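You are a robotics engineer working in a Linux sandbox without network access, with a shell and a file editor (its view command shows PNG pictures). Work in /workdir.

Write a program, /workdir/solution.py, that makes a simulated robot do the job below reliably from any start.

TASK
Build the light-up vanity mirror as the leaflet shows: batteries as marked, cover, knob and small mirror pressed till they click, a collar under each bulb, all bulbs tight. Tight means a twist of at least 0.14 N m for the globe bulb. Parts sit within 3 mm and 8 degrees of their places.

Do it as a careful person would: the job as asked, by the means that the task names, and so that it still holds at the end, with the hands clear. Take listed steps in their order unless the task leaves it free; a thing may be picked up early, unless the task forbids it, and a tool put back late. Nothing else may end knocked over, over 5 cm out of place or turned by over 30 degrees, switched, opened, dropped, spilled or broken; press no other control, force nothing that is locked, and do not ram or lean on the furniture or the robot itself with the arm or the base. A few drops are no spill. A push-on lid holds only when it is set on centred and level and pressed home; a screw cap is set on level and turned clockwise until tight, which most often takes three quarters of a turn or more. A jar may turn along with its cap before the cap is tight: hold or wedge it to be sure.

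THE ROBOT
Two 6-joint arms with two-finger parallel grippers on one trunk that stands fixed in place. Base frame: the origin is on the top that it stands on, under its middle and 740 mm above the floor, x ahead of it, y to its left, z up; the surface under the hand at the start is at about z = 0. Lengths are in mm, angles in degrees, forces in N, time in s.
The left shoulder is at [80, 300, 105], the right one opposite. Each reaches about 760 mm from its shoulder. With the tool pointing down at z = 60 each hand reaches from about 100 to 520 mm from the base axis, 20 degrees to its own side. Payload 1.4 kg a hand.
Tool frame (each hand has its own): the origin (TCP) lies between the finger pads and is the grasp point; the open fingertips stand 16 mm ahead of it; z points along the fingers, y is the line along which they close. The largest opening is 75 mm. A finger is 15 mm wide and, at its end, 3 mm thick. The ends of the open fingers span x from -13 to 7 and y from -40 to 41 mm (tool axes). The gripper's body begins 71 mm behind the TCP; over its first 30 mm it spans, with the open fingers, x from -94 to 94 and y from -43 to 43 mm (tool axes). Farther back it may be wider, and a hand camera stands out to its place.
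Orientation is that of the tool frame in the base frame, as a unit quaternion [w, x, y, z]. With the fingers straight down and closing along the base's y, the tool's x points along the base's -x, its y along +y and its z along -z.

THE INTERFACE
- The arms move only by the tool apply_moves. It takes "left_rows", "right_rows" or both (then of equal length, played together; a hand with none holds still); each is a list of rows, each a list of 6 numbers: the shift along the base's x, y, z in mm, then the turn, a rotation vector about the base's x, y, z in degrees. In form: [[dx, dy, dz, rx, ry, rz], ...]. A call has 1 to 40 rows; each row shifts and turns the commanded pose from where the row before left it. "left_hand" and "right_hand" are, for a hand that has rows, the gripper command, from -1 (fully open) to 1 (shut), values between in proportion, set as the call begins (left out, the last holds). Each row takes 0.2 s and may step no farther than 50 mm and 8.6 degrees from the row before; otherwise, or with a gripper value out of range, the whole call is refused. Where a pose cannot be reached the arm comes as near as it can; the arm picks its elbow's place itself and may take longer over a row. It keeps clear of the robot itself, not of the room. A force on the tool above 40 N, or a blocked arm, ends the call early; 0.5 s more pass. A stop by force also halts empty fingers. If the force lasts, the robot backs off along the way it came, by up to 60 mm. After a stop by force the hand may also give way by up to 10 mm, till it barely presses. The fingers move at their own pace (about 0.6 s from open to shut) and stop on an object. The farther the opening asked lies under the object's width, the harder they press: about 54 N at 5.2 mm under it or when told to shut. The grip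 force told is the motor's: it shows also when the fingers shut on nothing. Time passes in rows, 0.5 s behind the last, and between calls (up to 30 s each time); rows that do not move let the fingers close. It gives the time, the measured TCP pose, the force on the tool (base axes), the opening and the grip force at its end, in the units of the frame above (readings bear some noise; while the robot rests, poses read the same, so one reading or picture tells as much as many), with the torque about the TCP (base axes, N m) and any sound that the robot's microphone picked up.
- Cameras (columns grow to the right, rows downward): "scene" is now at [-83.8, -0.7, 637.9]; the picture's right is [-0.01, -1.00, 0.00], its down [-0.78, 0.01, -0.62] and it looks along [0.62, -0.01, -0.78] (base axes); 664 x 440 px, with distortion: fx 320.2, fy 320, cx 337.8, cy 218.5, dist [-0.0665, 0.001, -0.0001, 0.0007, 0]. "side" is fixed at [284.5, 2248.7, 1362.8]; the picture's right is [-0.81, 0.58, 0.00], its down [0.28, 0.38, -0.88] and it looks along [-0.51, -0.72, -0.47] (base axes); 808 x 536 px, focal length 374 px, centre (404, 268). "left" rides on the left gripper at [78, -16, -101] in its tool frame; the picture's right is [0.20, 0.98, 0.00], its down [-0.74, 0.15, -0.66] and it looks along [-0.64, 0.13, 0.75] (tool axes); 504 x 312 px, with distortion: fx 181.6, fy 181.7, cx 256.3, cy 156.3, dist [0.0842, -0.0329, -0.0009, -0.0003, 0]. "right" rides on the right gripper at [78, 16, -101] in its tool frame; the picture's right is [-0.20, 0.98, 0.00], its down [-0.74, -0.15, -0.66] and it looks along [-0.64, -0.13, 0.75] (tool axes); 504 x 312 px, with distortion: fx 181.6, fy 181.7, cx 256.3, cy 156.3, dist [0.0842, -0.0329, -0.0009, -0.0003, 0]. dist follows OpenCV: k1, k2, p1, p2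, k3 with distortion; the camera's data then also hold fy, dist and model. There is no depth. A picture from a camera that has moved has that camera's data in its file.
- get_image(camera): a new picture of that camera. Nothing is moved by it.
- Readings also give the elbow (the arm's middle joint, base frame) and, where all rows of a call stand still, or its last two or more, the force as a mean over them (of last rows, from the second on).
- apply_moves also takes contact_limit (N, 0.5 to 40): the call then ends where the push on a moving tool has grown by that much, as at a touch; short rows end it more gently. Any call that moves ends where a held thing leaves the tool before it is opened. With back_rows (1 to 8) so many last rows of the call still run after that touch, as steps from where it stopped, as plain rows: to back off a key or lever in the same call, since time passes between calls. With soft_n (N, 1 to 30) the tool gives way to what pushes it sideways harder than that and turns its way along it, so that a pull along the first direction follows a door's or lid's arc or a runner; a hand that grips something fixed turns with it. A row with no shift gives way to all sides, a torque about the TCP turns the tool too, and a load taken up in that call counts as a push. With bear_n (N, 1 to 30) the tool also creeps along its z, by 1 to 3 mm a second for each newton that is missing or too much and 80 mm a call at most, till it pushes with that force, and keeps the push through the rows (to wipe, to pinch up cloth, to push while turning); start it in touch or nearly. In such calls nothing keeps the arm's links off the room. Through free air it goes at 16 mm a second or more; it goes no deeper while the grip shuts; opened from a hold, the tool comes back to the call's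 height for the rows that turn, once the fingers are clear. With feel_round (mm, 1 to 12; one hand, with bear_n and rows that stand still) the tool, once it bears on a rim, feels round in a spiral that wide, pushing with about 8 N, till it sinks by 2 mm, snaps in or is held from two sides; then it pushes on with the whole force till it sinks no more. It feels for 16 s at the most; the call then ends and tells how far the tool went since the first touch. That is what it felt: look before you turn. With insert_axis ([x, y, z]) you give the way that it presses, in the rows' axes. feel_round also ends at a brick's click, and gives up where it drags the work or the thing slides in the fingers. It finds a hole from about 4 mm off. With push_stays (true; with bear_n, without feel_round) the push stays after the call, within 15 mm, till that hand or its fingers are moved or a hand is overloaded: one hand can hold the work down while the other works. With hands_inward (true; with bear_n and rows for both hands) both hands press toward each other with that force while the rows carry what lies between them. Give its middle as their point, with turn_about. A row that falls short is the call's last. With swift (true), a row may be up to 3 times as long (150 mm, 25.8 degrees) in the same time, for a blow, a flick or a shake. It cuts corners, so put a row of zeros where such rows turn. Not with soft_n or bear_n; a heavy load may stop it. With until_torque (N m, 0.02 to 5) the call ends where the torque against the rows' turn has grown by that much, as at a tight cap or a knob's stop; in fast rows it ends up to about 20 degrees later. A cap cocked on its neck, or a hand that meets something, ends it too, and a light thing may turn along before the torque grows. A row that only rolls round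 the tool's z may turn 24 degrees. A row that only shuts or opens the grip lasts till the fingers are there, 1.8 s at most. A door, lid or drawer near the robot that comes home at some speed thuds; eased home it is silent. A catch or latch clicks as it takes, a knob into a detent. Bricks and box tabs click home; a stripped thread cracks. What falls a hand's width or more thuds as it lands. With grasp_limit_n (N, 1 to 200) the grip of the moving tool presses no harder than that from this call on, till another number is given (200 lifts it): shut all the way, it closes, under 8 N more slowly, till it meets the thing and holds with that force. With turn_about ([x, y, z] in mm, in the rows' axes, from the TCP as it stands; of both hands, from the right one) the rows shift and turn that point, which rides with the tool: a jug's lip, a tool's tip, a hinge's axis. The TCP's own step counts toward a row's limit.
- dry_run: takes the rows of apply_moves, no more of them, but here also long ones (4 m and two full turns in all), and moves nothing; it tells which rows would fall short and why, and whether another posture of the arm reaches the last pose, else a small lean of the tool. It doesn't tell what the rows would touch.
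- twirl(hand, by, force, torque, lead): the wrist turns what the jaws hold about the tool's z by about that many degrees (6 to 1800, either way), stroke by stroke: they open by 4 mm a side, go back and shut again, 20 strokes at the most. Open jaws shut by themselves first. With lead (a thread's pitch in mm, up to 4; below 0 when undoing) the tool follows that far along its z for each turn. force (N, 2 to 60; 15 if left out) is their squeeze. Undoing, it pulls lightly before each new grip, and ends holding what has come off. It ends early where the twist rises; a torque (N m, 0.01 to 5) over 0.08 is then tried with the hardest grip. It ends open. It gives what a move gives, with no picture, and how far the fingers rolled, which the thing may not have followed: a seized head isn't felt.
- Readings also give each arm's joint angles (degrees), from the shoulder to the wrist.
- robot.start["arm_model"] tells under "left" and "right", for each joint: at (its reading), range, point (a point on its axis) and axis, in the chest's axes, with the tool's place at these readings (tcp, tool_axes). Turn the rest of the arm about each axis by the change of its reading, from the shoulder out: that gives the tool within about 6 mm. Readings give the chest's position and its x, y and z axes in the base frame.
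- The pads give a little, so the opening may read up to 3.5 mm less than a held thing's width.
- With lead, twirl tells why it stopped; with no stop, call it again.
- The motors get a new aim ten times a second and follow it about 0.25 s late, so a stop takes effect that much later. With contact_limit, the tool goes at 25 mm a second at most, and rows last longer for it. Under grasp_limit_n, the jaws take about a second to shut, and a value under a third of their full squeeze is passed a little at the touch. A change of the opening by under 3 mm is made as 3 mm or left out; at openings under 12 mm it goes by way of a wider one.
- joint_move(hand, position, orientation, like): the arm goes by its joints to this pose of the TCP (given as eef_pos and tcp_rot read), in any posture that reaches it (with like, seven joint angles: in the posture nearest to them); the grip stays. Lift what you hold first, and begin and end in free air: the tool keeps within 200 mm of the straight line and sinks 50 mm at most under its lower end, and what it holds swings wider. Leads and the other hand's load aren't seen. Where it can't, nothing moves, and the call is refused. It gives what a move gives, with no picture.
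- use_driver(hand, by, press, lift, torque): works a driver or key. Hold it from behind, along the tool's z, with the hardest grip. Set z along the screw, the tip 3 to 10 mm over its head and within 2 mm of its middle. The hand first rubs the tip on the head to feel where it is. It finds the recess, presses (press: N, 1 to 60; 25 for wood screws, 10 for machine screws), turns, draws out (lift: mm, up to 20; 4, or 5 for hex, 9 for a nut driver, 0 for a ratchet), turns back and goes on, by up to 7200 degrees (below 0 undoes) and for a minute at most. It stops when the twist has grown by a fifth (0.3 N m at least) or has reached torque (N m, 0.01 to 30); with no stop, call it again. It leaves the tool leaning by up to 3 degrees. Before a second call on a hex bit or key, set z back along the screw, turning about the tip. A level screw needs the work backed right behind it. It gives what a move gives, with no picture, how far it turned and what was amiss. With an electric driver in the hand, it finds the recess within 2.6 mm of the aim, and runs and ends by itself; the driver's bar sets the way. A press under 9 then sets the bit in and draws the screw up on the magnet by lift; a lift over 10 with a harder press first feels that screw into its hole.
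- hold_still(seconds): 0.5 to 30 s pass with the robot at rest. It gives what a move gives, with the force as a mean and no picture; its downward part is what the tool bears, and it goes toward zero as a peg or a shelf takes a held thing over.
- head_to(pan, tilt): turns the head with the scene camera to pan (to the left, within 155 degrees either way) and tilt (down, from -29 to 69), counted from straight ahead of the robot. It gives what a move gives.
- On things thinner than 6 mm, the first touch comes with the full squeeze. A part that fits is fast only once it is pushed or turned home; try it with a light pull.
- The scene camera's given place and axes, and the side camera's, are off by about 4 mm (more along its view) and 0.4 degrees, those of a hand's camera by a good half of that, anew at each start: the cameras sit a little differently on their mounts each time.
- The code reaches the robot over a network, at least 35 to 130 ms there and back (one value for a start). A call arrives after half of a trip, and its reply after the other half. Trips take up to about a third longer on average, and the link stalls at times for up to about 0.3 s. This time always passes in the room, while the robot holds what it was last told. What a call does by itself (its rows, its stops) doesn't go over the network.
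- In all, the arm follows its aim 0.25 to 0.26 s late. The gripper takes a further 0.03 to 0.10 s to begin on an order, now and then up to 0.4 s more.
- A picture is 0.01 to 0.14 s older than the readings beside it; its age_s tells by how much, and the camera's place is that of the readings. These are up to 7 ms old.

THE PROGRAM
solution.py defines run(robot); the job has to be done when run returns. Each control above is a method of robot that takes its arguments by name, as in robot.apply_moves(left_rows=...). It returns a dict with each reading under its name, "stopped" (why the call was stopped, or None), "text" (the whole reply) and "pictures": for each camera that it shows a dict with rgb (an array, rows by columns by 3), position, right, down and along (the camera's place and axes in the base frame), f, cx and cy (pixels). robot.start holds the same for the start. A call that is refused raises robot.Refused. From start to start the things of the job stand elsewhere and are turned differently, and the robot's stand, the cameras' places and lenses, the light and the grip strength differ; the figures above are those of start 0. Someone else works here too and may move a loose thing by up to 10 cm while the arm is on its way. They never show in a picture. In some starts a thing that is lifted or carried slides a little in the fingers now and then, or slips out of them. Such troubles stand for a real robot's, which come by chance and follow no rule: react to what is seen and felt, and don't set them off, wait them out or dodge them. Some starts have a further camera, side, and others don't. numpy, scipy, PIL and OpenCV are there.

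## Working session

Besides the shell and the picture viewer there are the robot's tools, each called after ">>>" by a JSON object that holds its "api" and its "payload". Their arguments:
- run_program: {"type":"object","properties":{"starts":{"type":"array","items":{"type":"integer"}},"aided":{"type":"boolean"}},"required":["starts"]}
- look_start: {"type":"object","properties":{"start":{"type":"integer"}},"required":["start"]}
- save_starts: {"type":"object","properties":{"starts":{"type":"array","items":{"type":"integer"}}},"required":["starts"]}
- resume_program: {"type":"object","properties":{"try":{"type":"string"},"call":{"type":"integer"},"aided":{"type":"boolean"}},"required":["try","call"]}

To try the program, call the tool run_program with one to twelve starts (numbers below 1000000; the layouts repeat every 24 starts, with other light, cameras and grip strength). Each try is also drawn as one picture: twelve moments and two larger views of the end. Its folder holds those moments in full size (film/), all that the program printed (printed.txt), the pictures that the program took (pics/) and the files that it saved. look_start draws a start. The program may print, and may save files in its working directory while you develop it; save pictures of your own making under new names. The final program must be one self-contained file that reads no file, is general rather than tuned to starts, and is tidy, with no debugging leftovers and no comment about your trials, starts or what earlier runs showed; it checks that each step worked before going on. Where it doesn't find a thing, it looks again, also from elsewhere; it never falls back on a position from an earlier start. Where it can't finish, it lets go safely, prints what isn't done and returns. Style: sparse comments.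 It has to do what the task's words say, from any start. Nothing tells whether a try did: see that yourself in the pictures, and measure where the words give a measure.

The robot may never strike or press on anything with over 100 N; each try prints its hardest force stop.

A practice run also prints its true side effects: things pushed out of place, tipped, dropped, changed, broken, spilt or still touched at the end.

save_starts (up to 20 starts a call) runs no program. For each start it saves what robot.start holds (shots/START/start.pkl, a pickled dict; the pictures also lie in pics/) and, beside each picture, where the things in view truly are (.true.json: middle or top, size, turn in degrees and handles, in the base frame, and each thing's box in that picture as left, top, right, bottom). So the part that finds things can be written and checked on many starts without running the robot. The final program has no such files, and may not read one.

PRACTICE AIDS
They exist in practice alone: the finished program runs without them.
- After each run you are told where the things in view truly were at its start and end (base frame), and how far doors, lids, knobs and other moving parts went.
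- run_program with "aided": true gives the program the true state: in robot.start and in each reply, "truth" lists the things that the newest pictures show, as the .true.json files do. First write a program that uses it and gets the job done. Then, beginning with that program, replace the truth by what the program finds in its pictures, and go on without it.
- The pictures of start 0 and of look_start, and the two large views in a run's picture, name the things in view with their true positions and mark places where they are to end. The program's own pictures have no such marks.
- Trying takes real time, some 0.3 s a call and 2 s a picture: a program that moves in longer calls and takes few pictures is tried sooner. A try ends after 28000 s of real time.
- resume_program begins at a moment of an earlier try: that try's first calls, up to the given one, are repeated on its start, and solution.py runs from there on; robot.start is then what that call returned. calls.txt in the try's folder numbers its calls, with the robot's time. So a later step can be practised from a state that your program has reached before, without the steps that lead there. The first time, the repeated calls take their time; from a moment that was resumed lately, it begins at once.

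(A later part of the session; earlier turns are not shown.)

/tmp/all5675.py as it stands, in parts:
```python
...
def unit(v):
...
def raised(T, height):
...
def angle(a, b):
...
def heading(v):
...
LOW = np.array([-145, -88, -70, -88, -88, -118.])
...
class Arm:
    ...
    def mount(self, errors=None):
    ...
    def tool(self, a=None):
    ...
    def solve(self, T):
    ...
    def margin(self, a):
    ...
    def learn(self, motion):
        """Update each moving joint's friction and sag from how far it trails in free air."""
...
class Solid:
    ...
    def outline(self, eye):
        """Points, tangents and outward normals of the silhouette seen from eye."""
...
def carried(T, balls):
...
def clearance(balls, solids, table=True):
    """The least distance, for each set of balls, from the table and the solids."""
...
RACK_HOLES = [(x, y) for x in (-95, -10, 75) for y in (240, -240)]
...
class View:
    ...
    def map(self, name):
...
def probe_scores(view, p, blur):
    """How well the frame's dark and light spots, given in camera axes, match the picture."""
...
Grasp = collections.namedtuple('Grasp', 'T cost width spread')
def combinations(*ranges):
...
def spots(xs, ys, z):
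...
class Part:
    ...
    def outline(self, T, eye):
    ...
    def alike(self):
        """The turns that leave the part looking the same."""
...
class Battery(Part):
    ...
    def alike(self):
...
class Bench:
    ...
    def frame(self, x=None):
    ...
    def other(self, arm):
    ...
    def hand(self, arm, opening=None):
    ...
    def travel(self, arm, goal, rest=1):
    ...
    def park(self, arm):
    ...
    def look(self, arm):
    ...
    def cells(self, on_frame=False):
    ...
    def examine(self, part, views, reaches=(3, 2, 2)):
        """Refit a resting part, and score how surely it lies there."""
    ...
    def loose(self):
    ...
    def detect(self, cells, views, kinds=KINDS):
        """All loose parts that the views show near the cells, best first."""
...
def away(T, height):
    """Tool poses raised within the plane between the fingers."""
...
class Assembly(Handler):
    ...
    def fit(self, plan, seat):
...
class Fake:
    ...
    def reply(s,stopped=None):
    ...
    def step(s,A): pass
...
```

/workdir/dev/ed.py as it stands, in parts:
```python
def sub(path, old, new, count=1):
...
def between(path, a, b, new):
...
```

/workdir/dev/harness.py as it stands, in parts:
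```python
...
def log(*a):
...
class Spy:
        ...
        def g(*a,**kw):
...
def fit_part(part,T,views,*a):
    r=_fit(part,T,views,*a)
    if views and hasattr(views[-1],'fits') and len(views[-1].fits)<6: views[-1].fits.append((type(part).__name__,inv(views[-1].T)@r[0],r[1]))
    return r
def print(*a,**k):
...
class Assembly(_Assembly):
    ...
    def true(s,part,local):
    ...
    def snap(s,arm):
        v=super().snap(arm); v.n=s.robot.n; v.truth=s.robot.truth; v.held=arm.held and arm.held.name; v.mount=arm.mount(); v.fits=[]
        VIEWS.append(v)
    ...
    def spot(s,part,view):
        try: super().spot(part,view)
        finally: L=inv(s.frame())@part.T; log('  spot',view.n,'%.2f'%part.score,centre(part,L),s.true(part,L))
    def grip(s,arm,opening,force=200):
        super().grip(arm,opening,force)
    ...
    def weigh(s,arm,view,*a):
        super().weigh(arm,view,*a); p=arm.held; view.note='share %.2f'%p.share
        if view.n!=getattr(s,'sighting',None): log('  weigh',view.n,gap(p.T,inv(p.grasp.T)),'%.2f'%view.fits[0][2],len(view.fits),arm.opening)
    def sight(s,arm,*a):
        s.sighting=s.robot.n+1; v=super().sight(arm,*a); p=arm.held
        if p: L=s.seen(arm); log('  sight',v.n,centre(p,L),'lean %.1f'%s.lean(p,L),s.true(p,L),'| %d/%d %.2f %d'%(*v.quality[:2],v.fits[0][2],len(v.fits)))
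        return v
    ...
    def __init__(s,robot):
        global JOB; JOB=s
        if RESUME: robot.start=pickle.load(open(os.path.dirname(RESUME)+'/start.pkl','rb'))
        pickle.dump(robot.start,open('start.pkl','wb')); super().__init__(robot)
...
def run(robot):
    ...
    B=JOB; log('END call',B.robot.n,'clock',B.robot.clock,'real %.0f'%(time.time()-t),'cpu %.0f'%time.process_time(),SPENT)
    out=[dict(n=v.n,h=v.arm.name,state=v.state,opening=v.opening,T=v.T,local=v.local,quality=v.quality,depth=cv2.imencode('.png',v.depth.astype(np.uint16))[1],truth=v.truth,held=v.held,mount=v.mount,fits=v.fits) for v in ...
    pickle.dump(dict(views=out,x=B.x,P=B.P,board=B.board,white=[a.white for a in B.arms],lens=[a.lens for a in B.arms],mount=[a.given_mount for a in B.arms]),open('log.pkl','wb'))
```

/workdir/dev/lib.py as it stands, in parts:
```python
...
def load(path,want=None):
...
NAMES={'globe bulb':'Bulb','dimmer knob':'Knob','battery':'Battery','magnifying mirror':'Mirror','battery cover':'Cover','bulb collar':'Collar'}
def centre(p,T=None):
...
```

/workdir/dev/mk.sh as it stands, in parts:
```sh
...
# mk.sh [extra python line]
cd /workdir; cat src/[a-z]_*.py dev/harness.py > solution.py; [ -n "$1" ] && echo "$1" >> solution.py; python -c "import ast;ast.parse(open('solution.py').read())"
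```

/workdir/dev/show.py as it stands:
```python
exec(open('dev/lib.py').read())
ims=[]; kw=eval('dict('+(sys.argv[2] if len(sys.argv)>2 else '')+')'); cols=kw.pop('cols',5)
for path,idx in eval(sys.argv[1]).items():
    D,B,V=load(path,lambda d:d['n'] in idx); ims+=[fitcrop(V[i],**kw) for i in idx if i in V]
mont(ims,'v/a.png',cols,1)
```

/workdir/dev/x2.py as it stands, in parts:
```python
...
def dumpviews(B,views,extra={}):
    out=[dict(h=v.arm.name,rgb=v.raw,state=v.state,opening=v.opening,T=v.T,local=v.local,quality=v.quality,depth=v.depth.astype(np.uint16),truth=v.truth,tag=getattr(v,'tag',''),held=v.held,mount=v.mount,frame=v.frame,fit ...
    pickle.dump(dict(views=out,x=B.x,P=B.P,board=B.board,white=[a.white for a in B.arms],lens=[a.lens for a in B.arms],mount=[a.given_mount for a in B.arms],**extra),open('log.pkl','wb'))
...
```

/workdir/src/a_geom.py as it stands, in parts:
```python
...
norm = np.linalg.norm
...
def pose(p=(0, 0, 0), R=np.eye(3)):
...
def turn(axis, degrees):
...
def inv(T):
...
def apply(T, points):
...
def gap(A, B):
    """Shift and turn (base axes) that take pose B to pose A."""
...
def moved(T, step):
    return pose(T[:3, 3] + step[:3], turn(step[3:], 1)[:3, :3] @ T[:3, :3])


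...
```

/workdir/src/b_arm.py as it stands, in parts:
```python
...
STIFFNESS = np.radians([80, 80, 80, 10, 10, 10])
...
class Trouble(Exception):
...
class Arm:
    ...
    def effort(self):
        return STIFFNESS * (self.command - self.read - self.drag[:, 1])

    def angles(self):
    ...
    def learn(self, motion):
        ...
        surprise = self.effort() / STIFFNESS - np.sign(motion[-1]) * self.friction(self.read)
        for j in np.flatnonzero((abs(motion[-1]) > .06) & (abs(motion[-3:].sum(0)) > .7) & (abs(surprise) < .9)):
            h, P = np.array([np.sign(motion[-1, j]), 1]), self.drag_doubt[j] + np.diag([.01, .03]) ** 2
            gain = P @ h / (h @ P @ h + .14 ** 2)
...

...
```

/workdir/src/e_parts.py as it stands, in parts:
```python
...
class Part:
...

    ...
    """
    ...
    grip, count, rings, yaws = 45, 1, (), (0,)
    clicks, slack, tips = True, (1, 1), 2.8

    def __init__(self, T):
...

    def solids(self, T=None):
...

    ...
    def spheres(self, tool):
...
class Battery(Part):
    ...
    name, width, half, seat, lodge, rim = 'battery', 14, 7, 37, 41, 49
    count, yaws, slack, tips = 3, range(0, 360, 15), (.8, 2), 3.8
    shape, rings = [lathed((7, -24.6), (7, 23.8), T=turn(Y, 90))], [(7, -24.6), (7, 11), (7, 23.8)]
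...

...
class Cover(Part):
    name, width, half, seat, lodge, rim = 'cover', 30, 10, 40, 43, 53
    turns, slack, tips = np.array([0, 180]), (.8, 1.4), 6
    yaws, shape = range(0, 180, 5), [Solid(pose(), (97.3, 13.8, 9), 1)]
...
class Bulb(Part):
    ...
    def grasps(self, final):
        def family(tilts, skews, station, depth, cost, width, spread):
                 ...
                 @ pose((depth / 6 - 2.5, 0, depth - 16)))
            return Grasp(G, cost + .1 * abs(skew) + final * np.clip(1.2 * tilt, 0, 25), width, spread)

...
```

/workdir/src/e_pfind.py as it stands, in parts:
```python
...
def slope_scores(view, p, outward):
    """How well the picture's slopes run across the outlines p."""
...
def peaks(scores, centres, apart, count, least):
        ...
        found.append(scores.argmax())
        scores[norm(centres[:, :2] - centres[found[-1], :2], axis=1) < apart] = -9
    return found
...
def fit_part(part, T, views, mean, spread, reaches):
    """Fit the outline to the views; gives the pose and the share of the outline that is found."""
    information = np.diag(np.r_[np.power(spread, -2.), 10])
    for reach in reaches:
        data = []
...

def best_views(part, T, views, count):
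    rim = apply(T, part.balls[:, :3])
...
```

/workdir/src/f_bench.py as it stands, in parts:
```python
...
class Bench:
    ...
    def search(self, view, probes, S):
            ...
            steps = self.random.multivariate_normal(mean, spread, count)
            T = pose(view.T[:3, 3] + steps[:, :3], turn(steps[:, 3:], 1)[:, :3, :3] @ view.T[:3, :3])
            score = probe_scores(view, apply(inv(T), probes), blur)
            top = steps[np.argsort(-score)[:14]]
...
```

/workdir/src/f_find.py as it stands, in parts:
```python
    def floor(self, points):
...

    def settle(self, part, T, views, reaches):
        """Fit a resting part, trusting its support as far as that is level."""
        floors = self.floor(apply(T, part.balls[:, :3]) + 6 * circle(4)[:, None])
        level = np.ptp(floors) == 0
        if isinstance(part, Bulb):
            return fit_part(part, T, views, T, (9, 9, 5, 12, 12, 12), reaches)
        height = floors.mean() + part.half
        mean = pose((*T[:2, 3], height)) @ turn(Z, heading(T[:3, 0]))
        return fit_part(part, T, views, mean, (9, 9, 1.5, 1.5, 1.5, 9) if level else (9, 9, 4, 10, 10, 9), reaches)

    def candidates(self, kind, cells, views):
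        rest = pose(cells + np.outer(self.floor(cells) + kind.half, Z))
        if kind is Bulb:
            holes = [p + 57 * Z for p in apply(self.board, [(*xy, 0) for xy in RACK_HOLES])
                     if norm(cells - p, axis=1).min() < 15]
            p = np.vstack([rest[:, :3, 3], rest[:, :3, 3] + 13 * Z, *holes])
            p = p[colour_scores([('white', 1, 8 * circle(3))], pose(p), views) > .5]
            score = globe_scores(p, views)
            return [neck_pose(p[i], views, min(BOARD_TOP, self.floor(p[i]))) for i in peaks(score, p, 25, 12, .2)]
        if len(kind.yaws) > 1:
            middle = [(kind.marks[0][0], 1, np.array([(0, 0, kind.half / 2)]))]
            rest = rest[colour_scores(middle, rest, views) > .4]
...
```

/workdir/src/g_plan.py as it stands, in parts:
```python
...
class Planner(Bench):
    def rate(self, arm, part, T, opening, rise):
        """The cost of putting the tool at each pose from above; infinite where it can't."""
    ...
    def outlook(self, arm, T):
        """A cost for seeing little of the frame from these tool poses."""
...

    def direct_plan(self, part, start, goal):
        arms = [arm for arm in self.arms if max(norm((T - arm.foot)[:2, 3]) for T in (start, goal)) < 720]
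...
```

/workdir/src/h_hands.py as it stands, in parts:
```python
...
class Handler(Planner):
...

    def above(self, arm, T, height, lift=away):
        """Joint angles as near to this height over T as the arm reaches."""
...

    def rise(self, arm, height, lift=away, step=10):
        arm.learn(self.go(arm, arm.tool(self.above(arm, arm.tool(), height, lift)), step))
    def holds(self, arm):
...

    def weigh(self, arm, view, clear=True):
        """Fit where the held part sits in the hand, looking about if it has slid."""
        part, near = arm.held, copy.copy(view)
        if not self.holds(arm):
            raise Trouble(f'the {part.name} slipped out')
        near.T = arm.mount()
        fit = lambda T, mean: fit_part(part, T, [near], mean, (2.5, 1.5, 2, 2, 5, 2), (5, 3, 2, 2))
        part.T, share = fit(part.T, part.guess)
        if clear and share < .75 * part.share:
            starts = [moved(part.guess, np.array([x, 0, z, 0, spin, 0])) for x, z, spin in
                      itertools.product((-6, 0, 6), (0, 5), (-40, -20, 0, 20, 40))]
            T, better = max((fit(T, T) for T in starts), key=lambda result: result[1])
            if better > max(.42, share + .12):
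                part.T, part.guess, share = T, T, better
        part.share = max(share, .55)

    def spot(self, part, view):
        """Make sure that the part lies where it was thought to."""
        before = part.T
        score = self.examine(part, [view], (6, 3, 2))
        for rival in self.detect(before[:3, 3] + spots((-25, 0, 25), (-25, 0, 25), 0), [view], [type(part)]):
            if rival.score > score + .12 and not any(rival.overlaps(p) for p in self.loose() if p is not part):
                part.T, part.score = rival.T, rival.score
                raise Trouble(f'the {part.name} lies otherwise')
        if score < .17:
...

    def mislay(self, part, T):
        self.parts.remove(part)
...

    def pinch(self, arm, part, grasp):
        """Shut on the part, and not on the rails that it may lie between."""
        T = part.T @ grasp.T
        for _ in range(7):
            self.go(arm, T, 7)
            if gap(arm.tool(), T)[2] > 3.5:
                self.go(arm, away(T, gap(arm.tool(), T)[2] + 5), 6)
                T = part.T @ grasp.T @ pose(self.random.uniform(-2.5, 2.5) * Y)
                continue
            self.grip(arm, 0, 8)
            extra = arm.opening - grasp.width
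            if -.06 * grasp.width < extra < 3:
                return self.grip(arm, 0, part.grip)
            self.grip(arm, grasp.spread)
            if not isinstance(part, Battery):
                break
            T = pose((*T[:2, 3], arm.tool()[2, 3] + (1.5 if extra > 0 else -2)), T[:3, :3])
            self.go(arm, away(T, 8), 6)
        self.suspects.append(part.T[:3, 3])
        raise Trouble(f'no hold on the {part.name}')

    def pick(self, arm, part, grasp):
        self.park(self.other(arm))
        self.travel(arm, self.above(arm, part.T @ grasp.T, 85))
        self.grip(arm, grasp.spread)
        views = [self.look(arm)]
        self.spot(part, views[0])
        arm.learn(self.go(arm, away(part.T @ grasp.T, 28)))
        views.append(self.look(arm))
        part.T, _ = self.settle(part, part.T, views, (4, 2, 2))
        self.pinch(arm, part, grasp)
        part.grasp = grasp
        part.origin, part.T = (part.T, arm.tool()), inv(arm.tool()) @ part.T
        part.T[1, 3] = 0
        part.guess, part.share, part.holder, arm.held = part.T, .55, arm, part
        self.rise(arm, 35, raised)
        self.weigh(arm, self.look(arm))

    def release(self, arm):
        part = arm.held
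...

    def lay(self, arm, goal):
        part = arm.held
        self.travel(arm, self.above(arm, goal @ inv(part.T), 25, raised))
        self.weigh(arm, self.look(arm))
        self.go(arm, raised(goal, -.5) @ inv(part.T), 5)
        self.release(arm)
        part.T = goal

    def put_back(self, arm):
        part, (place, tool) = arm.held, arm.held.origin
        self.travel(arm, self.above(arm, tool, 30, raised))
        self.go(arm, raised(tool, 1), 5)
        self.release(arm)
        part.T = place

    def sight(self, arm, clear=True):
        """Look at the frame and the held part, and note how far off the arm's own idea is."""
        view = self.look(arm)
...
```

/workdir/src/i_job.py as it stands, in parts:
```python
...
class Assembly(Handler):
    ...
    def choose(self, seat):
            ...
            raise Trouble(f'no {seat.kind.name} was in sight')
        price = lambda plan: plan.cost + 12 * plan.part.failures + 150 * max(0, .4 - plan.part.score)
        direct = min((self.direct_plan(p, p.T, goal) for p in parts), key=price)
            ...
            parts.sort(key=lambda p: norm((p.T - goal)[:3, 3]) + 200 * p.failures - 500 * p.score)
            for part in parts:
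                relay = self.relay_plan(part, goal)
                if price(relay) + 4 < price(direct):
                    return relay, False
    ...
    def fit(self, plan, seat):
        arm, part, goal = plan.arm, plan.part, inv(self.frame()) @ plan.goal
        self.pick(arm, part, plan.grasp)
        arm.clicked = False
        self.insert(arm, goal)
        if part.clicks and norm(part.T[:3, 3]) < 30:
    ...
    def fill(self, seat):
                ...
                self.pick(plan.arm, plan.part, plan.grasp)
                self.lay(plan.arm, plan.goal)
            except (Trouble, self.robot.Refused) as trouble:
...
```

View /workdir/v/a.png

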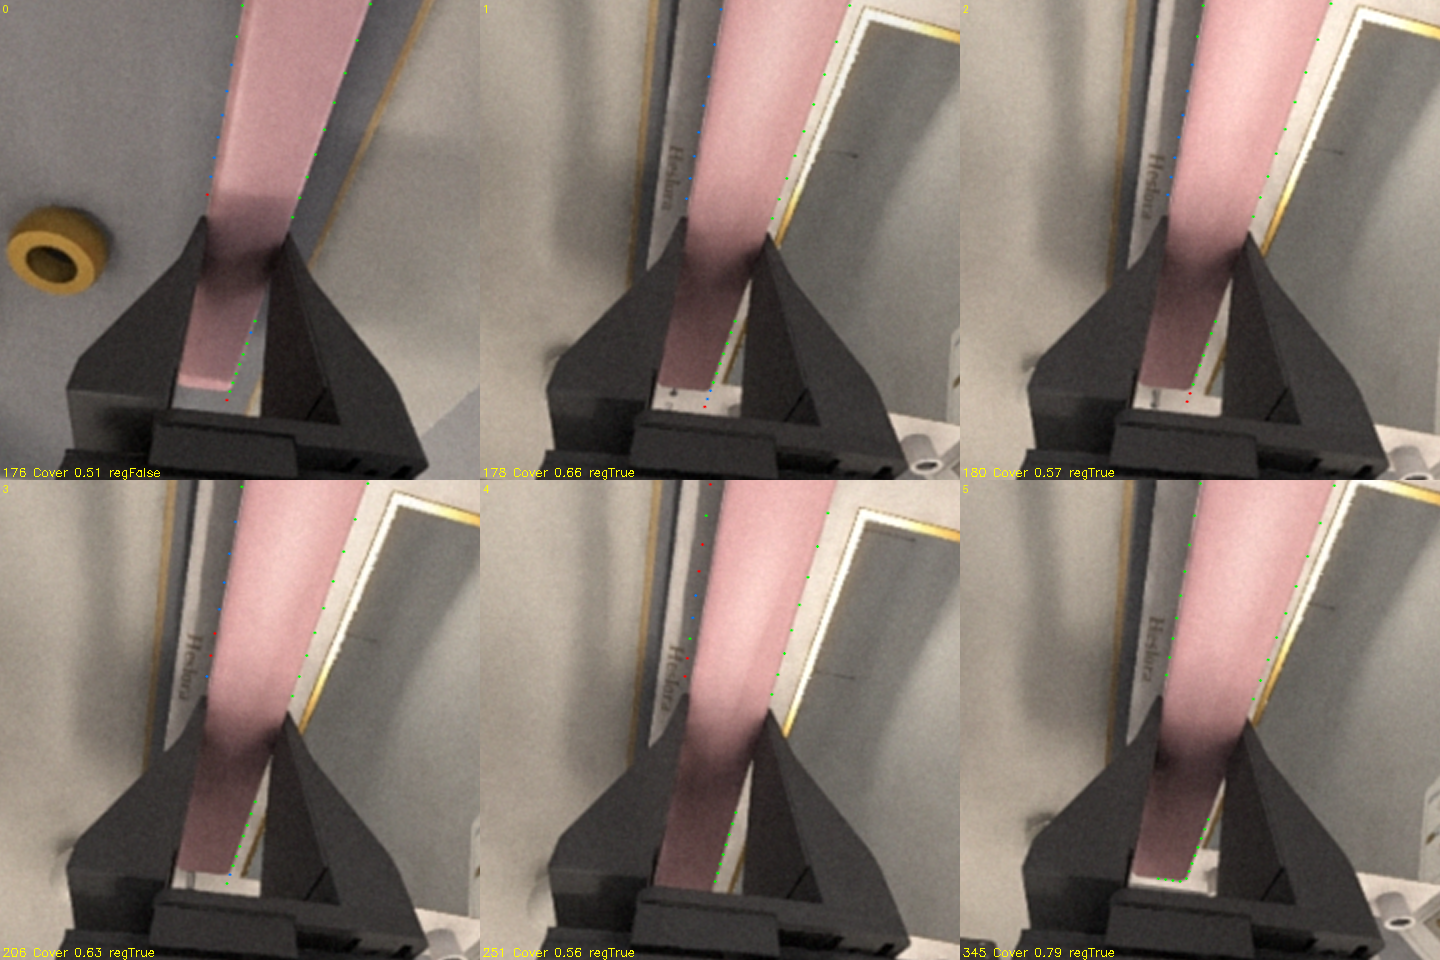

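```bash
cd /workdir; cat > /tmp/e.py <<'E'
exec(open('/workdir/dev/ed.py').read())
sub('src/a_geom.py',"return pose(T[:3, 3] + step[:3], turn(step[3:], 1)[:3, :3] @ T[:3, :3])","return pose(T[:3, 3] + step[..., :3], turn(step[..., 3:], 1)[..., :3, :3] @ T[:3, :3])")
sub('src/f_bench.py',"""            T = pose(view.T[:3, 3] + steps[:, :3], turn(steps[:, 3:], 1)[:, :3, :3] @ view.T[:3, :3])
            score = probe_scores(view, apply(inv(T), probes), blur)""","""            score = probe_scores(view, apply(inv(moved(view.T, steps)), probes), blur)""")
sub('src/b_arm.py',"""        return STIFFNESS * (self.command - self.read - self.drag[:, 1])
""","""        """+'"""'+"""The motors' torque beyond the weight. A stretched elbow strays from its command unloaded."""+'"""'+"""
        lead = self.command - self.read - self.drag[:, 1]
        stray = (lead[2] - np.clip(lead[2], -.5, .5)) * (self.read[2] < -30)
        return STIFFNESS * (lead - stray * np.array([0, -.49, 1, -.51, 0, 0]))
""")
sub('src/b_arm.py',"""        for j in np.flatnonzero((abs(motion[-1]) > .06) & (abs(motion[-3:].sum(0)) > .7) & (abs(surprise) < .9)):
""","""        steady = (abs(motion[-1]) > .06) & (abs(motion[-3:].sum(0)) > .7)
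        for j in np.flatnonzero(steady & (abs(surprise) < .9) & (self.read[2] > -35)):
""")
sub('src/e_pfind.py',"def best_views(",'''def search_part(part, T, view, shifts, spins, spread):
    """Fits from those shifts and turns of T whose outlines follow the picture's slopes best."""
    starts = []
    for spin in spins:
        S = moved(T, np.r_[0, 0, 0, spin])
        p, _, outward = part.outline(S, view.T[:3, 3])
        score, seen = slope_scores(view, p + shifts[:, None], outward)
        starts += [(score[i], pose(shifts[i]) @ S) for i in peaks(score * (seen > .2), shifts, 3, 2, -1)]
    starts.sort(key=lambda start: -start[0])
    return [fit_part(part, S, [view], S, spread, (3, 2, 2)) for _, S in starts[:6]]


def best_views(''')
sub('src/e_pfind.py',"norm(centres[:, :2] - centres[found[-1], :2], axis=1) < apart","norm(centres - centres[found[-1]], axis=1) < apart")
between('src/h_hands.py',"        fit = lambda T, mean: fit_part","    def mislay(",'''        spread = (2.5, 1.5, 2, 2, 5, 2)
        T, share = fit_part(part, part.T, [near], part.guess, spread, (4, 3, 2, 2))
        if clear:
            shifts = combinations(np.arange(-9, 9.1, 1.5), [0], np.arange(-6, 9.1, 1.5)).T
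            spins = np.outer([0, 3, -3, 6, -6, 10, -10, 15, -15, 21, -21, 28, -28, 36, -36], Y)
            rivals = search_part(part, part.guess, near, shifts, spins, spread)
            merit = lambda result: result[1] - .003 * norm(gap(result[0], part.T))
            if rivals and merit(max(rivals, key=merit)) > max(.4, share + .05):
                T, share = max(rivals, key=merit)
                part.guess = T
        part.T, part.share = T, share

    def spot(self, part, view):
        """Make sure that the part lies about where it was thought to, and follow it."""
        before = part.T
        self.examine(part, [view], (5, 3, 2))
        others = [p for p in self.loose() if p is not part]
        for rival in self.detect(before[:3, 3] + spots((-25, 0, 25), (-25, 0, 25), 0), [view], [type(part)]):
            if rival.score > part.score + .06 and not any(map(rival.overlaps, others)):
                part.T, part.score = rival.T, rival.score
        if part.score < .17:
            self.mislay(part, before)
            raise Trouble(f'the {part.name} is gone')
        twins = part.T @ part.alike(1)
        part.T = twins[np.einsum('kij,ij->k', twins[:, :3, :3], before[:3, :3]).argmax()]
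        change = gap(part.T, before)
        if norm(change[:3]) > 16 or norm(change[3:]) > 18:
            raise Trouble(f'the {part.name} lies otherwise')

''')
E
python /tmp/e.py; cat dev/ed.py
```

```text
def sub(path, old, new, count=1):
    path='/workdir/src/'+path if '/' not in path else path
    s=open(path).read(); assert old in s,(path,old); open(path,'w').write(s.replace(old,new,count))
def between(path, a, b, new):
    path='/workdir/src/'+path if '/' not in path else path
    s=open(path).read(); i=s.index(a); j=s.index(b,i+1) if b else len(s); open(path,'w').write(s[:i]+new+s[j:])
```

```bash
cd /workdir; cat > /tmp/e.py <<'E'
exec(open('/workdir/dev/ed.py').read())
sub('h_hands.py',"twins = part.T @ part.alike(1)","twins = part.T @ part.twins")
sub('e_parts.py',"    clicks, slack, tips = True, (1, 1), 2.8\n","    clicks, slack, tips, twins = True, (1, 1), 2.8, turn(Z, range(0, 360, 2))\n")
sub('e_parts.py',"count, yaws, slack, tips = 3, range(0, 360, 15), (.8, 2), 3.8","count, yaws, slack, tips, twins = 3, range(0, 360, 15), (.8, 2), 5, turn(X, range(-40, 41, 2))")
sub('e_parts.py',"turns, slack, tips = np.array([0, 180]), (.8, 1.4), 6","turns, slack, tips, twins = np.array([0, 180]), (.8, 1.4), 6, turn(Z, [0, 180])")
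sub('e_parts.py',"final * np.clip(1.2 * tilt, 0, 25)","final * np.clip(.7 * (tilt + 25), 0, 30)")
between('f_find.py',"    def settle(","    def candidates(",'''    def settle(self, part, T, views, reaches):
        """Fit a resting part; it is taken to lie level unless it looks much more like being propped up."""
        if isinstance(part, Bulb):
            if norm(self.rack_places() - T[:3, 3], axis=1).min() > 13:
                return fit_part(part, T, views, T, (9, 9, 5, 12, 12, 12), reaches)
            return fit_part(part, pose(T[:3, 3]), views, pose((*T[:2, 3], 57)), (9, 9, 2, .2, .2, .2), reaches)
        floors = self.floor(apply(T, part.balls[:, :3]))
        mean = pose((*T[:2, 3], floors.mean() + part.half)) @ turn(Z, heading(T[:3, 0]))
        level = fit_part(part, T, views, mean, (9, 9, 1.8, 1.5, 1.5, 9), reaches)
        propped = fit_part(part, T, views, mean, (9, 9, 5, 12, 12, 9), (3, *reaches))
        return propped if propped[1] > level[1] + (.1 if np.ptp(floors) == 0 else 0) else level

    def rack_places(self):
        return apply(self.board, [(*xy, 57) for xy in RACK_HOLES])

    def grounded(self, part):
        """The part's pose, lifted out of what it lies on."""
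        floors = [s for s in self.solids(None, self.parts) if s.floor]
        return raised(part.T, max(0, -clearance(part.spheres(None), floors)))

''')
sub('f_find.py',"""            holes = [p + 57 * Z for p in apply(self.board, [(*xy, 0) for xy in RACK_HOLES])
                     if norm(cells - p, axis=1).min() < 15]
""","""            holes = [p for p in self.rack_places() if norm(cells[:, :2] - p[:2], axis=1).min() < 15]
""")
between('h_hands.py',"    def pinch(","    def release(",'''    def pinch(self, arm, part, grasp):
        """Shut on the part, and not on the rails that it may lie between."""
        T = part.T @ grasp.T
        for _ in range(7):
            self.go(arm, T, 7)
            short = gap(arm.tool(), T)[2]
            if short > 4:
                self.go(arm, away(T, short + 5), 6)
                T = raised(part.T @ grasp.T, 1.5) @ pose(self.random.uniform(-2.5, 2.5) * Y)
                continue
            self.grip(arm, 0, 8)
            extra = arm.opening - grasp.width
            if -.06 * grasp.width < extra < 2.5:
                return self.grip(arm, 0, part.grip)
            self.grip(arm, grasp.spread)
            if not isinstance(part, Battery):
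                break
            T = raised(T, 2 if extra > 0 else -2.5)
            self.go(arm, away(T, 8), 6)
        self.suspects.append(part.T[:3, 3])
        raise Trouble(f'no hold on the {part.name}')

    def pick(self, arm, part, grasp):
        self.park(self.other(arm))
        self.travel(arm, self.above(arm, part.T @ grasp.T, 85, spare=12))
        self.grip(arm, grasp.spread)
        self.spot(part, self.look(arm))
        arm.learn(self.go(arm, arm.tool(self.above(arm, part.T @ grasp.T, 28))))
        self.spot(part, self.look(arm))
        self.pinch(arm, part, grasp)
        part.grasp = grasp
        part.origin, part.T = (part.T, arm.tool()), inv(arm.tool()) @ part.T
        part.T[1, 3] = 0
        part.guess, part.holder, arm.held = part.T, arm, part
        self.rise(arm, 35, raised)
        self.weigh(arm, self.look(arm))

''')
between('h_hands.py',"    def above(","    def rise(",'''    def above(self, arm, T, height, lift=away, spare=0):
        """Joint angles as near to this height over T as the arm reaches; with spare, without stretching."""
        heights = np.linspace(height, 10, 16)
        a = arm.solve(np.array([lift(T, h) for h in heights]))
        if not (arm.margin(a) > 1).any():
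            raise Trouble('out of reach')
        return a[(arm.margin(a) > 1) & ((a[:, 2] > LOW[2] + spare) | (heights < 50) | (heights == heights[arm.margin(a) > 1][-1]))][0]

''')
E
python /tmp/e.py
```

```text
(no output)
```

```bash
cd /workdir; cat > /tmp/e.py <<'E'
exec(open('/workdir/dev/ed.py').read())
between('h_hands.py',"    def above(","    def rise(",'''    def above(self, arm, T, height, lift=away, ease=0):
        """Joint angles as near to this height over T as the arm reaches; ease trades height for margin."""
        heights = np.linspace(height, 10, 16)
        a = arm.solve(np.array([lift(T, h) for h in heights]))
        margin = arm.margin(a)
        if margin.max() < 1:
            raise Trouble('out of reach')
        return a[np.where(margin > 1, heights + ease * np.minimum(margin, 9), 0).argmax()]

''')
sub('h_hands.py',"85, spare=12)","85, ease=3)")
between('h_hands.py',"    def lay(","    def sight(",'''    def lay(self, arm, goal):
        part = arm.held
        self.travel(arm, self.above(arm, goal @ inv(part.T), 25, raised))
        self.weigh(arm, self.look(arm))
        self.go(arm, raised(goal, -.5) @ inv(part.T), 5)
        self.release(arm)
        part.T = goal

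    def put_back(self, arm):
        part, (place, tool) = arm.held, arm.held.origin
        lowest = lambda T: (carried(T, part.balls) @ [0, 0, 1, -1]).min()
        self.travel(arm, self.above(arm, tool, 35, raised))
        self.go(arm, raised(tool, lowest(place) - lowest(tool @ part.T) + .5), 5)
        self.release(arm)
        self.suspects.append(place[:3, 3])

''')
sub('g_plan.py',"    def direct_plan(",'''    def adapted(self, plan, goals):
        """The goal to head for, now that it is known how the part sits in the hand."""
        arm, part = plan.arm, plan.part
        if norm(gap(part.T, inv(plan.grasp.T))[3:]) < 7 and arm.margin(arm.solve(plan.goal @ inv(part.T))) > 2:
            return plan.goal
        T = goals @ inv(part.T)
        cost = self.rate(arm, part, raised(T, 3), arm.opening + 8, 20) + self.outlook(arm, T)
        if np.isinf(cost.min()):
            raise Trouble(f'the {part.name} sits badly in the fingers')
        return goals[cost.argmin()]

    def direct_plan(''')
sub('i_job.py',"""        arm, part, goal = plan.arm, plan.part, inv(self.frame()) @ plan.goal
        self.pick(arm, part, plan.grasp)
        arm.clicked = False
""","""        arm, part = plan.arm, plan.part
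        before = self.frame()
        self.pick(arm, part, plan.grasp)
        goal, arm.clicked = inv(before) @ self.adapted(plan, before @ seat.T @ part.alike()), False
""")
sub('i_job.py',"""        price = lambda plan""","""        for part in parts:
            part.T = self.grounded(part)
        price = lambda plan""")
sub('i_job.py',"self.lay(plan.arm, plan.goal)","self.lay(plan.arm, self.adapted(plan, plan.goal @ plan.part.twins[::3]))")
sub('dev/harness.py',"        if RESUME: robot.start=","""        global RESUME
        if robot.start['clock']>5:
            import glob
            for f in sorted(glob.glob('/workdir/runs/*/*.state')):
                r=pickle.load(open(f,'rb'))['arms']
                if max(a.reply['clock'] for a in r)==robot.start['clock'] or all(norm(np.subtract(a.reply[a.name+'_eef_pos'],robot.start[a.name+'_eef_pos']))<.6 for a in r) and abs(max(a.reply['clock'] for a in r)-robot.start['clock'])<9: RESUME=f
            log('RESUME',RESUME)
        if RESUME: robot.start=""")
sub('dev/harness.py',"v.note='share %.2f'%p.share","v.fits.insert(0,(type(p).__name__,inv(arm.mount())@p.T,p.share))")
sub('dev/harness.py',"finally: L=inv(s.frame())@part.T;","finally: view.fits.insert(0,(type(part).__name__,inv(view.T)@part.T,part.score)); L=inv(s.frame())@part.T;")
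sub('dev/harness.py',"centre(part,L),s.true(part,L))\n    def grip","centre(part,L),'t%.0f'%angle(L[:3,2],Z),s.true(part,L))\n    def grip")
sub('dev/harness.py',"len(views[-1].fits)<6: views[-1].fits.append((type(part).__name__,inv(views[-1].T)@r[0],r[1]))","True: views[-1].fits[1:]=[]; views[-1].fits.append((type(part).__name__,inv(views[-1].T)@r[0],r[1]))")
sub('dev/harness.py',"v.mount=arm.mount();","v.mount=arm.mount(); v.frame=s.frame();")
sub('dev/harness.py',"mount=v.mount,","mount=v.mount,frame=v.frame,")
sub('dev/harness.py',"'| %d/%d %.2f %d'%(*v.quality[:2],v.fits[0][2],len(v.fits))","'| %d/%d %.2f'%(*v.quality[:2],v.fits[0][2])")
sub('dev/harness.py',"'%.2f'%view.fits[0][2],len(view.fits),","'%.2f'%view.fits[0][2],")
E
python /tmp/e.py; cat > dev/c5.py <<'E'
exec(open('dev/lib.py').read())
# replay in-hand fits against the truth
for s in (6,0,2):
    D,B,V=load(f'23/{s}',lambda d:d['held'] and d['fits'])
    last=None; rows=[]
    for n,v in V.items():
        k,Tc,sh=v.fits[0]; p=globals()[k](v.mount@Tc); p.guess=p.T; arm=v.arm; arm.held=p; p.grasp=Grasp(0,0,arm.opening,0); arm.mount=lambda e=None,m=v.mount:m
        T0=p.T; t=time.time(); B.weigh(arm,v); g=gap(p.T,T0)
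        if norm(g)>2.5:
            c=centre(p,v.T@inv(v.mount)@p.T); tr=[x for x in v.truth if NAMES.get(x['name'])==k]; tr=min(tr,key=lambda x:norm(apply(B.W,[x['centre']])[0]-c)) if tr else None
            print(s,n,k,'%.2f->%.2f'%(sh,p.share),g.round(1),'err',tr and (c-apply(B.W,[tr['centre']])[0]).round(1),v.local is not None,'%.1fs'%(time.time()-t))
E
python dev/c5.py | sed -E 's/ +/ /g'
```

```text
6 105 Battery 0.68->0.81 [-1.9 0.4 3.2 0.2 -4.5 1.2] err [-0.6 0.1 -1.7] True 0.1s
6 118 Battery 0.52->0.65 [ 6. 0. -5.9 0. -29.9 -0.4] err [0.8 7.7 4.3] True 0.1s
6 176 Cover 0.51->0.80 [ 7.2 0.9 2.5 -1.2 2.8 -1. ] err [-4.1 -0.4 4.4] False 0.1s
6 178 Cover 0.66->0.72 [-0.1 0.4 1.3 -1.5 1.7 -0.5] err [ 1. -1.4 4.1] True 0.1s
6 180 Cover 0.57->0.78 [ 8.6 1. 3.4 -0.7 2.7 -0.9] err [0.5 7.8 3.7] True 0.1s
6 206 Cover 0.63->0.75 [-0.2 0.4 1.3 -1.5 1.7 -0.6] err [ 0.6 -0.7 5.3] True 0.1s
6 227 Cover 0.71->0.70 [-0.7 0.5 2. 0.4 -1.7 0.5] err [ 0.3 -1. 4.9] True 0.1s
0 134 Battery 0.47->0.60 [-9.5 0.1 6.4 0. -1. -2.6] err [-0.8 8.9 -2.7] True 0.1s
0 216 Battery 0.59->0.67 [ 9.5 -0.1 -6.1 0.2 -19.8 -0.6] err [0.2 7.5 4.3] True 0.1s
0 295 Mirror 0.70->0.79 [ 1.5 0.2 -2.9 0.2 0.7 -0.1] err None True 0.1s
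0 495 Bulb 0.38->0.67 [ 1.8 -0.4 -1.9 0. -11.3 -0. ] err [-0.9 -2.9 0.9] False 0.1s
2 68 Battery 0.53->0.61 [-9.1 -0.1 7.7 -0.1 1.4 -2. ] err [-0. -8.9 -6.4] False 0.1s
2 72 Battery 0.73->0.73 [-0.8 -0.1 1.3 0. -3.6 -0.9] err [-0.4 0. -0.2] True 0.1s
2 84 Battery 0.48->0.69 [ 4.9 -1.1 7.3 -0.9 -17.1 3. ] err [-1.2 2.6 -9.1] True 0.1s
2 160 Battery 0.42->0.64 [ 4.1 -1.3 8. -0.7 -17.9 2.6] err [-1.3 3.1 -8.7] True 0.1s
2 191 Battery 0.52->0.73 [-3.9 0.4 -6.1 0.1 18.6 0.1] err [-0.3 0.9 7.1] True 0.1s
2 234 Knob 0.23->0.68 [-2.6 -0.2 0.3 0.1 19.7 -0. ] err [ 1.1 -3.2 -1.3] False 0.1sTraceback (most recent call last):
  File "/tmp/e.py", line 62, in <module>
    sub('dev/harness.py',"v.note='share %.2f'%p.share","v.fits.insert(0,(type(p).__name__,inv(arm.mount())@p.T,p.share))")
    ~~~^^^^^^^^^^^^^^^^^^^^^^^^^^^^^^^^^^^^^^^^^^^^^^^^^^^^^^^^^^^^^^^^^^^^^^^^^^^^^^^^^^^^^^^^^^^^^^^^^^^^^^^^^^^^^^^^^^^
  File "<string>", line 3, in sub
AssertionError: ('dev/harness.py', "v.note='share %.2f'%p.share")
```

```bash
cd /workdir; cat > /tmp/e.py <<'E'
exec(open('/workdir/dev/ed.py').read())
sub('dev/harness.py',"view.note='share %.2f'%p.share","view.fits.insert(0,(type(p).__name__,inv(arm.mount())@p.T,p.share))")
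sub('dev/harness.py',"finally: L=inv(s.frame())@part.T;","finally: view.fits.insert(0,(type(part).__name__,inv(view.T)@part.T,part.score)); L=inv(s.frame())@part.T;")
sub('dev/harness.py',"centre(part,L),s.true(part,L))\n    def grip","centre(part,L),'t%.0f'%angle(L[:3,2],Z),s.true(part,L))\n    def grip")
sub('dev/harness.py',"len(views[-1].fits)<6: views[-1].fits.append((type(part).__name__,inv(views[-1].T)@r[0],r[1]))","True: views[-1].fits[1:]=[]; views[-1].fits.append((type(part).__name__,inv(views[-1].T)@r[0],r[1]))")
sub('dev/harness.py',"v.mount=arm.mount();","v.mount=arm.mount(); v.frame=s.frame();")
sub('dev/harness.py',"mount=v.mount,","mount=v.mount,frame=v.frame,")
sub('dev/harness.py',"'| %d/%d %.2f %d'%(*v.quality[:2],v.fits[0][2],len(v.fits))","'| %d/%d %.2f'%(*v.quality[:2],v.fits[0][2])")
sub('dev/harness.py',"'%.2f'%view.fits[0][2],len(view.fits),","'%.2f'%view.fits[0][2],")
E
python /tmp/e.py; cat > dev/c5.py <<'E'
exec(open('dev/lib.py').read())
# in-hand fits from disturbed guesses
import collections,re
rng=np.random.default_rng(1); res=collections.defaultdict(list)
for s in (6,0,2,5):
    D,B,V=load(f'23/{s}',lambda d:d['held'] and d['fits'])
    L=open(f'runs/023_start{s}/log.txt').read().split('\n'); good=[]
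    for i,l in enumerate(L):
        if l.startswith('  weigh') and L[i+1].startswith('  sight') and L[i+2].startswith('  sight'): good.append([int(L[i+k].split()[1]) for k in range(3)])
    for ns in good:
        if s==6 and ns[0]==176: continue
        k,Tc,sh=V[ns[2]].fits[0]; ref=V[ns[2]].mount@Tc
        if k=='Knob' and s==2: continue
        for n in ns[:2]:
            v=V[n]; arm=v.arm; arm.mount=lambda e=None,m=v.mount:m
            for big in (0,1,1):
                d=np.r_[rng.normal(0,1.5),0,-rng.uniform(3,8) if big else rng.normal(0,1.5),0,rng.normal(0,6 if big else 1.5),0]
                p=globals()[k](moved(ref,d)); p.guess=p.T; arm.held=p; p.grasp=Grasp(0,0,arm.opening,0)
                B.weigh(arm,v); g=gap(p.T,ref); res[k,big].append((norm(g[:3]),abs(g[4]),s,n))
for k,r in sorted(res.items()):
    r=np.array(r); bad=(r[:,0]>3)|(r[:,1]>6); print(k,len(r),'med',np.median(r[:,:2],0),'bad',bad.sum(),[(int(a),int(b)) for a,b in r[bad][:8,2:]])
E
time python dev/c5.py | sed -E 's/ +/ /g'
```

```text
('Battery', 0) 22 med [0.51 0.42] bad 1 [(2, 68)]
('Battery', 1) 44 med [2.34 0.87] bad 20 [(6, 80), (6, 105), (6, 105), (6, 107), (6, 107), (6, 153), (6, 153), (0, 128)]
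('Collar', 0) 20 med [0.57 0.22] bad 0 []
('Collar', 1) 40 med [1.36 0.22] bad 4 [(6, 442), (6, 497), (6, 497), (6, 523)]
('Cover', 0) 6 med [1.81 0.3 ] bad 2 [(0, 234), (2, 207)]
('Cover', 1) 12 med [3.46 0.64] bad 8 [(6, 343), (6, 343), (0, 232), (0, 234), (2, 207), (2, 207), (2, 210), (2, 210)]
('Knob', 0) 4 med [1.38 1.41] bad 0 []
('Knob', 1) 8 med [3.19 4.7 ] bad 5 [(6, 369), (6, 369), (6, 371), (6, 371), (0, 263)]
('Mirror', 0) 4 med [1.13 0.95] bad 0 []
('Mirror', 1) 8 med [0.96 0.73] bad 2 [(0, 295), (0, 295)]
real	0m14.750s
user	0m14.777s
sys	0m0.172s
```

```bash
cd /workdir; cat > /tmp/e.py <<'E'
exec(open('/workdir/dev/ed.py').read())
sub('e_pfind.py',"    information = np.diag(np.r_[np.power(spread, -2.), 10])\n","""    information = np.diag([10.] * 7)
    information[:6, :6] = np.linalg.inv(spread if np.ndim(spread) == 2 else np.diag(spread) ** 2)
""")
between('e_pfind.py',"def search_part(","def best_views(",'''def promising(part, T, view, shifts, spins):
    """Those shifts and turns of T whose outlines follow the picture's slopes best."""
    starts = []
    for spin in spins:
        S = moved(T, np.r_[0, 0, 0, spin])
        p, _, outward = part.outline(S, view.T[:3, 3])
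        score, seen = slope_scores(view, p + shifts[:, None], outward)
        starts += [(score[i], pose(shifts[i]) @ S) for i in peaks(score * (seen > .2), shifts, 2.5, 2, 0)]
    return [S for _, S in sorted(starts, key=lambda start: -start[0])[:8]]


''')
between('h_hands.py',"    def weigh(","    def spot(",'''    def weigh(self, arm, view, clear=True):
        """Fit where the held part sits in the hand; it may have slid down or turned between the pads."""
        part, near = arm.held, copy.copy(view)
        if not self.holds(arm):
            raise Trouble(f'the {part.name} slipped out')
        near.T, down = arm.mount(), -arm.tool()[2, :3] * [1, 0, 1]
        ray = unit(part.guess[:3, 3] - near.T[:3, 3])
        spread = np.diag([1, 1.3, 1, 2, 5, 2]) ** 2
        spread[:3, :3] += 1.5 ** 2 * np.outer(ray, ray) + 3 ** 2 * np.outer(down, down)
        fits = [fit_part(part, part.T, [near], part.guess, spread, (4, 3, 2, 2))]
        if clear:
            shifts = np.array([k * down + x * X for k in range(-3, 13) for x in (-2, 0, 2)])
            spins = np.outer([0, 3, -3, 6, -6, 10, -10, 15, -15, 21, -21, 28, -28, 36, -36], Y)
            fits += [fit_part(part, T, [near], pose(part.guess[:3, 3], T[:3, :3]), spread, (3, 2, 2))
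                     for T in promising(part, part.guess, near, shifts, spins)]

        def merit(fit):
            step = gap(fit[0], part.guess)
            return fit[1] - .02 * np.sqrt(step @ np.linalg.solve(spread, step))
        part.T, part.share = max(fits, key=merit)
        if clear:
            part.guess = part.T

''')
sub('dev/c5.py',"arm.mount=lambda e=None,m=v.mount:m","arm.mount=lambda e=None,m=v.mount:m; arm.tool=lambda a=None,T=v.T@inv(v.mount):T")
sub('dev/c5.py',"d=np.r_[rng.normal(0,1.5),0,-rng.uniform(3,8) if big else rng.normal(0,1.5),0,rng.normal(0,6 if big else 1.5),0]","d=np.r_[rng.normal(0,.8,3)*[1,0,1]+rng.normal(0,1.5)*np.array([-.6,0,.8])+big*rng.uniform(3,8)*arm.tool()[2,:3]*[1,0,1],0,rng.normal(0,6 if big else 1.5),0]")
E
python /tmp/e.py; time python dev/c5.py | sed -E 's/ +/ /g'
```

```text
('Battery', 0) 22 med [0.96 0.53] bad 2 [(2, 68), (2, 152)]
('Battery', 1) 44 med [0.91 0.67] bad 10 [(6, 105), (6, 107), (6, 107), (6, 153), (2, 68), (2, 68), (2, 150), (2, 152)]
('Collar', 0) 20 med [0.71 0.19] bad 0 []
('Collar', 1) 40 med [0.81 0.2 ] bad 0 []
('Cover', 0) 6 med [1.05 0.36] bad 0 []
('Cover', 1) 12 med [1.36 0.54] bad 1 [(2, 210)]
('Knob', 0) 4 med [0.59 1.07] bad 0 []
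('Knob', 1) 8 med [1.36 4.33] bad 2 [(6, 371), (0, 263)]
('Mirror', 0) 4 med [0.95 0.64] bad 0 []
('Mirror', 1) 8 med [1.22 0.59] bad 0 []
real	0m13.444s
user	0m13.461s
sys	0m0.188s
```

```bash
cd /workdir; python dev/show.py "{'23/6':[105,107,109,153],'23/2':[68,150,152,154]}" "scale=5,h=180,cols=4"
```

```text
(no output)
```

View /workdir/v/a.png

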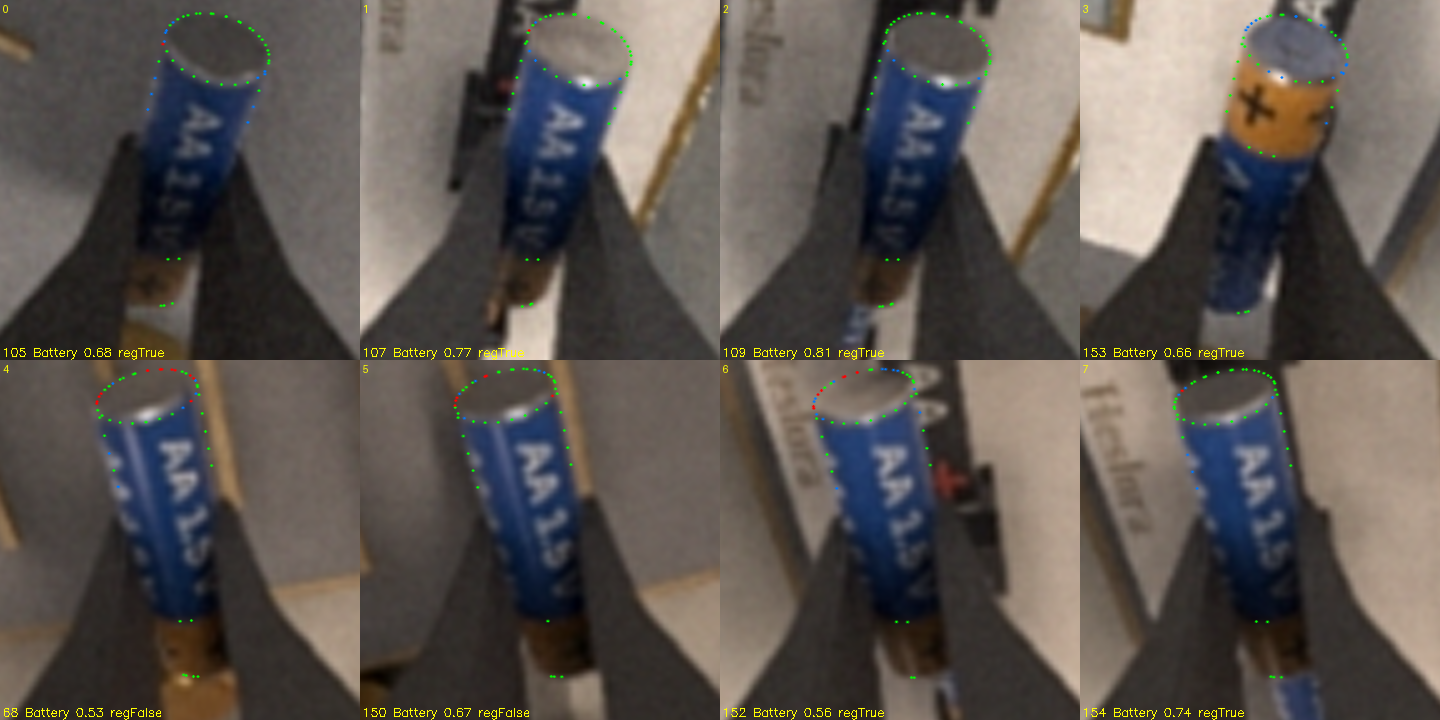

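```bash
cd /workdir; sed -i 's/res\[k,big\].append((norm(g\[:3\]),abs(g\[4\]),s,n))/res[k,big].append((norm(g[:3]),abs(g[4]),s,n))\n                if len(sys.argv)>1 and (norm(g[:3])>3 or abs(g[4])>6): print(k,s,n,big,"d",d[[0,2,4]].round(),"err",g[[0,2,4]].round(1),"%.2f"%p.share,"ref %.2f"%fit_part(p,v.T@inv(v.mount)@ref,[v],v.T@inv(v.mount)@ref,(1,1,1,2,2,2),(3,2,2))[1])/' dev/c5.py; python dev/c5.py 1 | sed -E 's/ +/ /g' | grep -v '^('
```

```text
Battery 6 105 1 d [ 0. -8. -3.] err [ 0.6 -3.6 -8.9] 0.66 ref 0.68
Battery 6 107 1 d [ 0. -6. -3.] err [ 4.2 5. 24.3] 0.75 ref 0.79
Battery 6 107 1 d [-1. -6. -2.] err [-1.6 -6. -2.1] 0.62 ref 0.79
Battery 6 153 1 d [-1. -6. 5.] err [-1.5 -4.8 17.1] 0.56 ref 0.67
Knob 6 371 1 d [-1. -5. 1.] err [ 1. -1. -6.] 0.67 ref 0.65
Knob 0 263 1 d [-1. -9. 4.] err [ 0.4 -1.1 8.2] 0.64 ref 0.65
Battery 2 68 0 d [ 1. 1. -3.] err [ 0.6 2.3 26.9] 0.57 ref 0.52
Battery 2 68 1 d [ 1. -4. -11.] err [ 0.1 -4.5 11.7] 0.52 ref 0.52
Battery 2 68 1 d [ 2. -7. 10.] err [ 0.8 -4.4 9.9] 0.53 ref 0.52
Battery 2 150 1 d [-2. -2. 8.] err [-2.9 -1.3 9.6] 0.54 ref 0.67
Battery 2 152 0 d [ 3. -3. 1.] err [ 2. -2.9 1.1] 0.42 ref 0.55
Battery 2 152 1 d [ 0. -7. 7.] err [ 0.1 -3.7 8.9] 0.47 ref 0.55
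Battery 2 178 1 d [ 1. -7. -6.] err [ 2. -3.4 -0. ] 0.78 ref 0.71
Cover 2 210 1 d [ 2. -6. -9.] err [ 1.2 -3.5 -3. ] 0.71 ref 0.71
Battery 5 97 1 d [ 2. -8. 13.] err [ 2.5 -0.6 17.1] 0.57 ref 0.59
```

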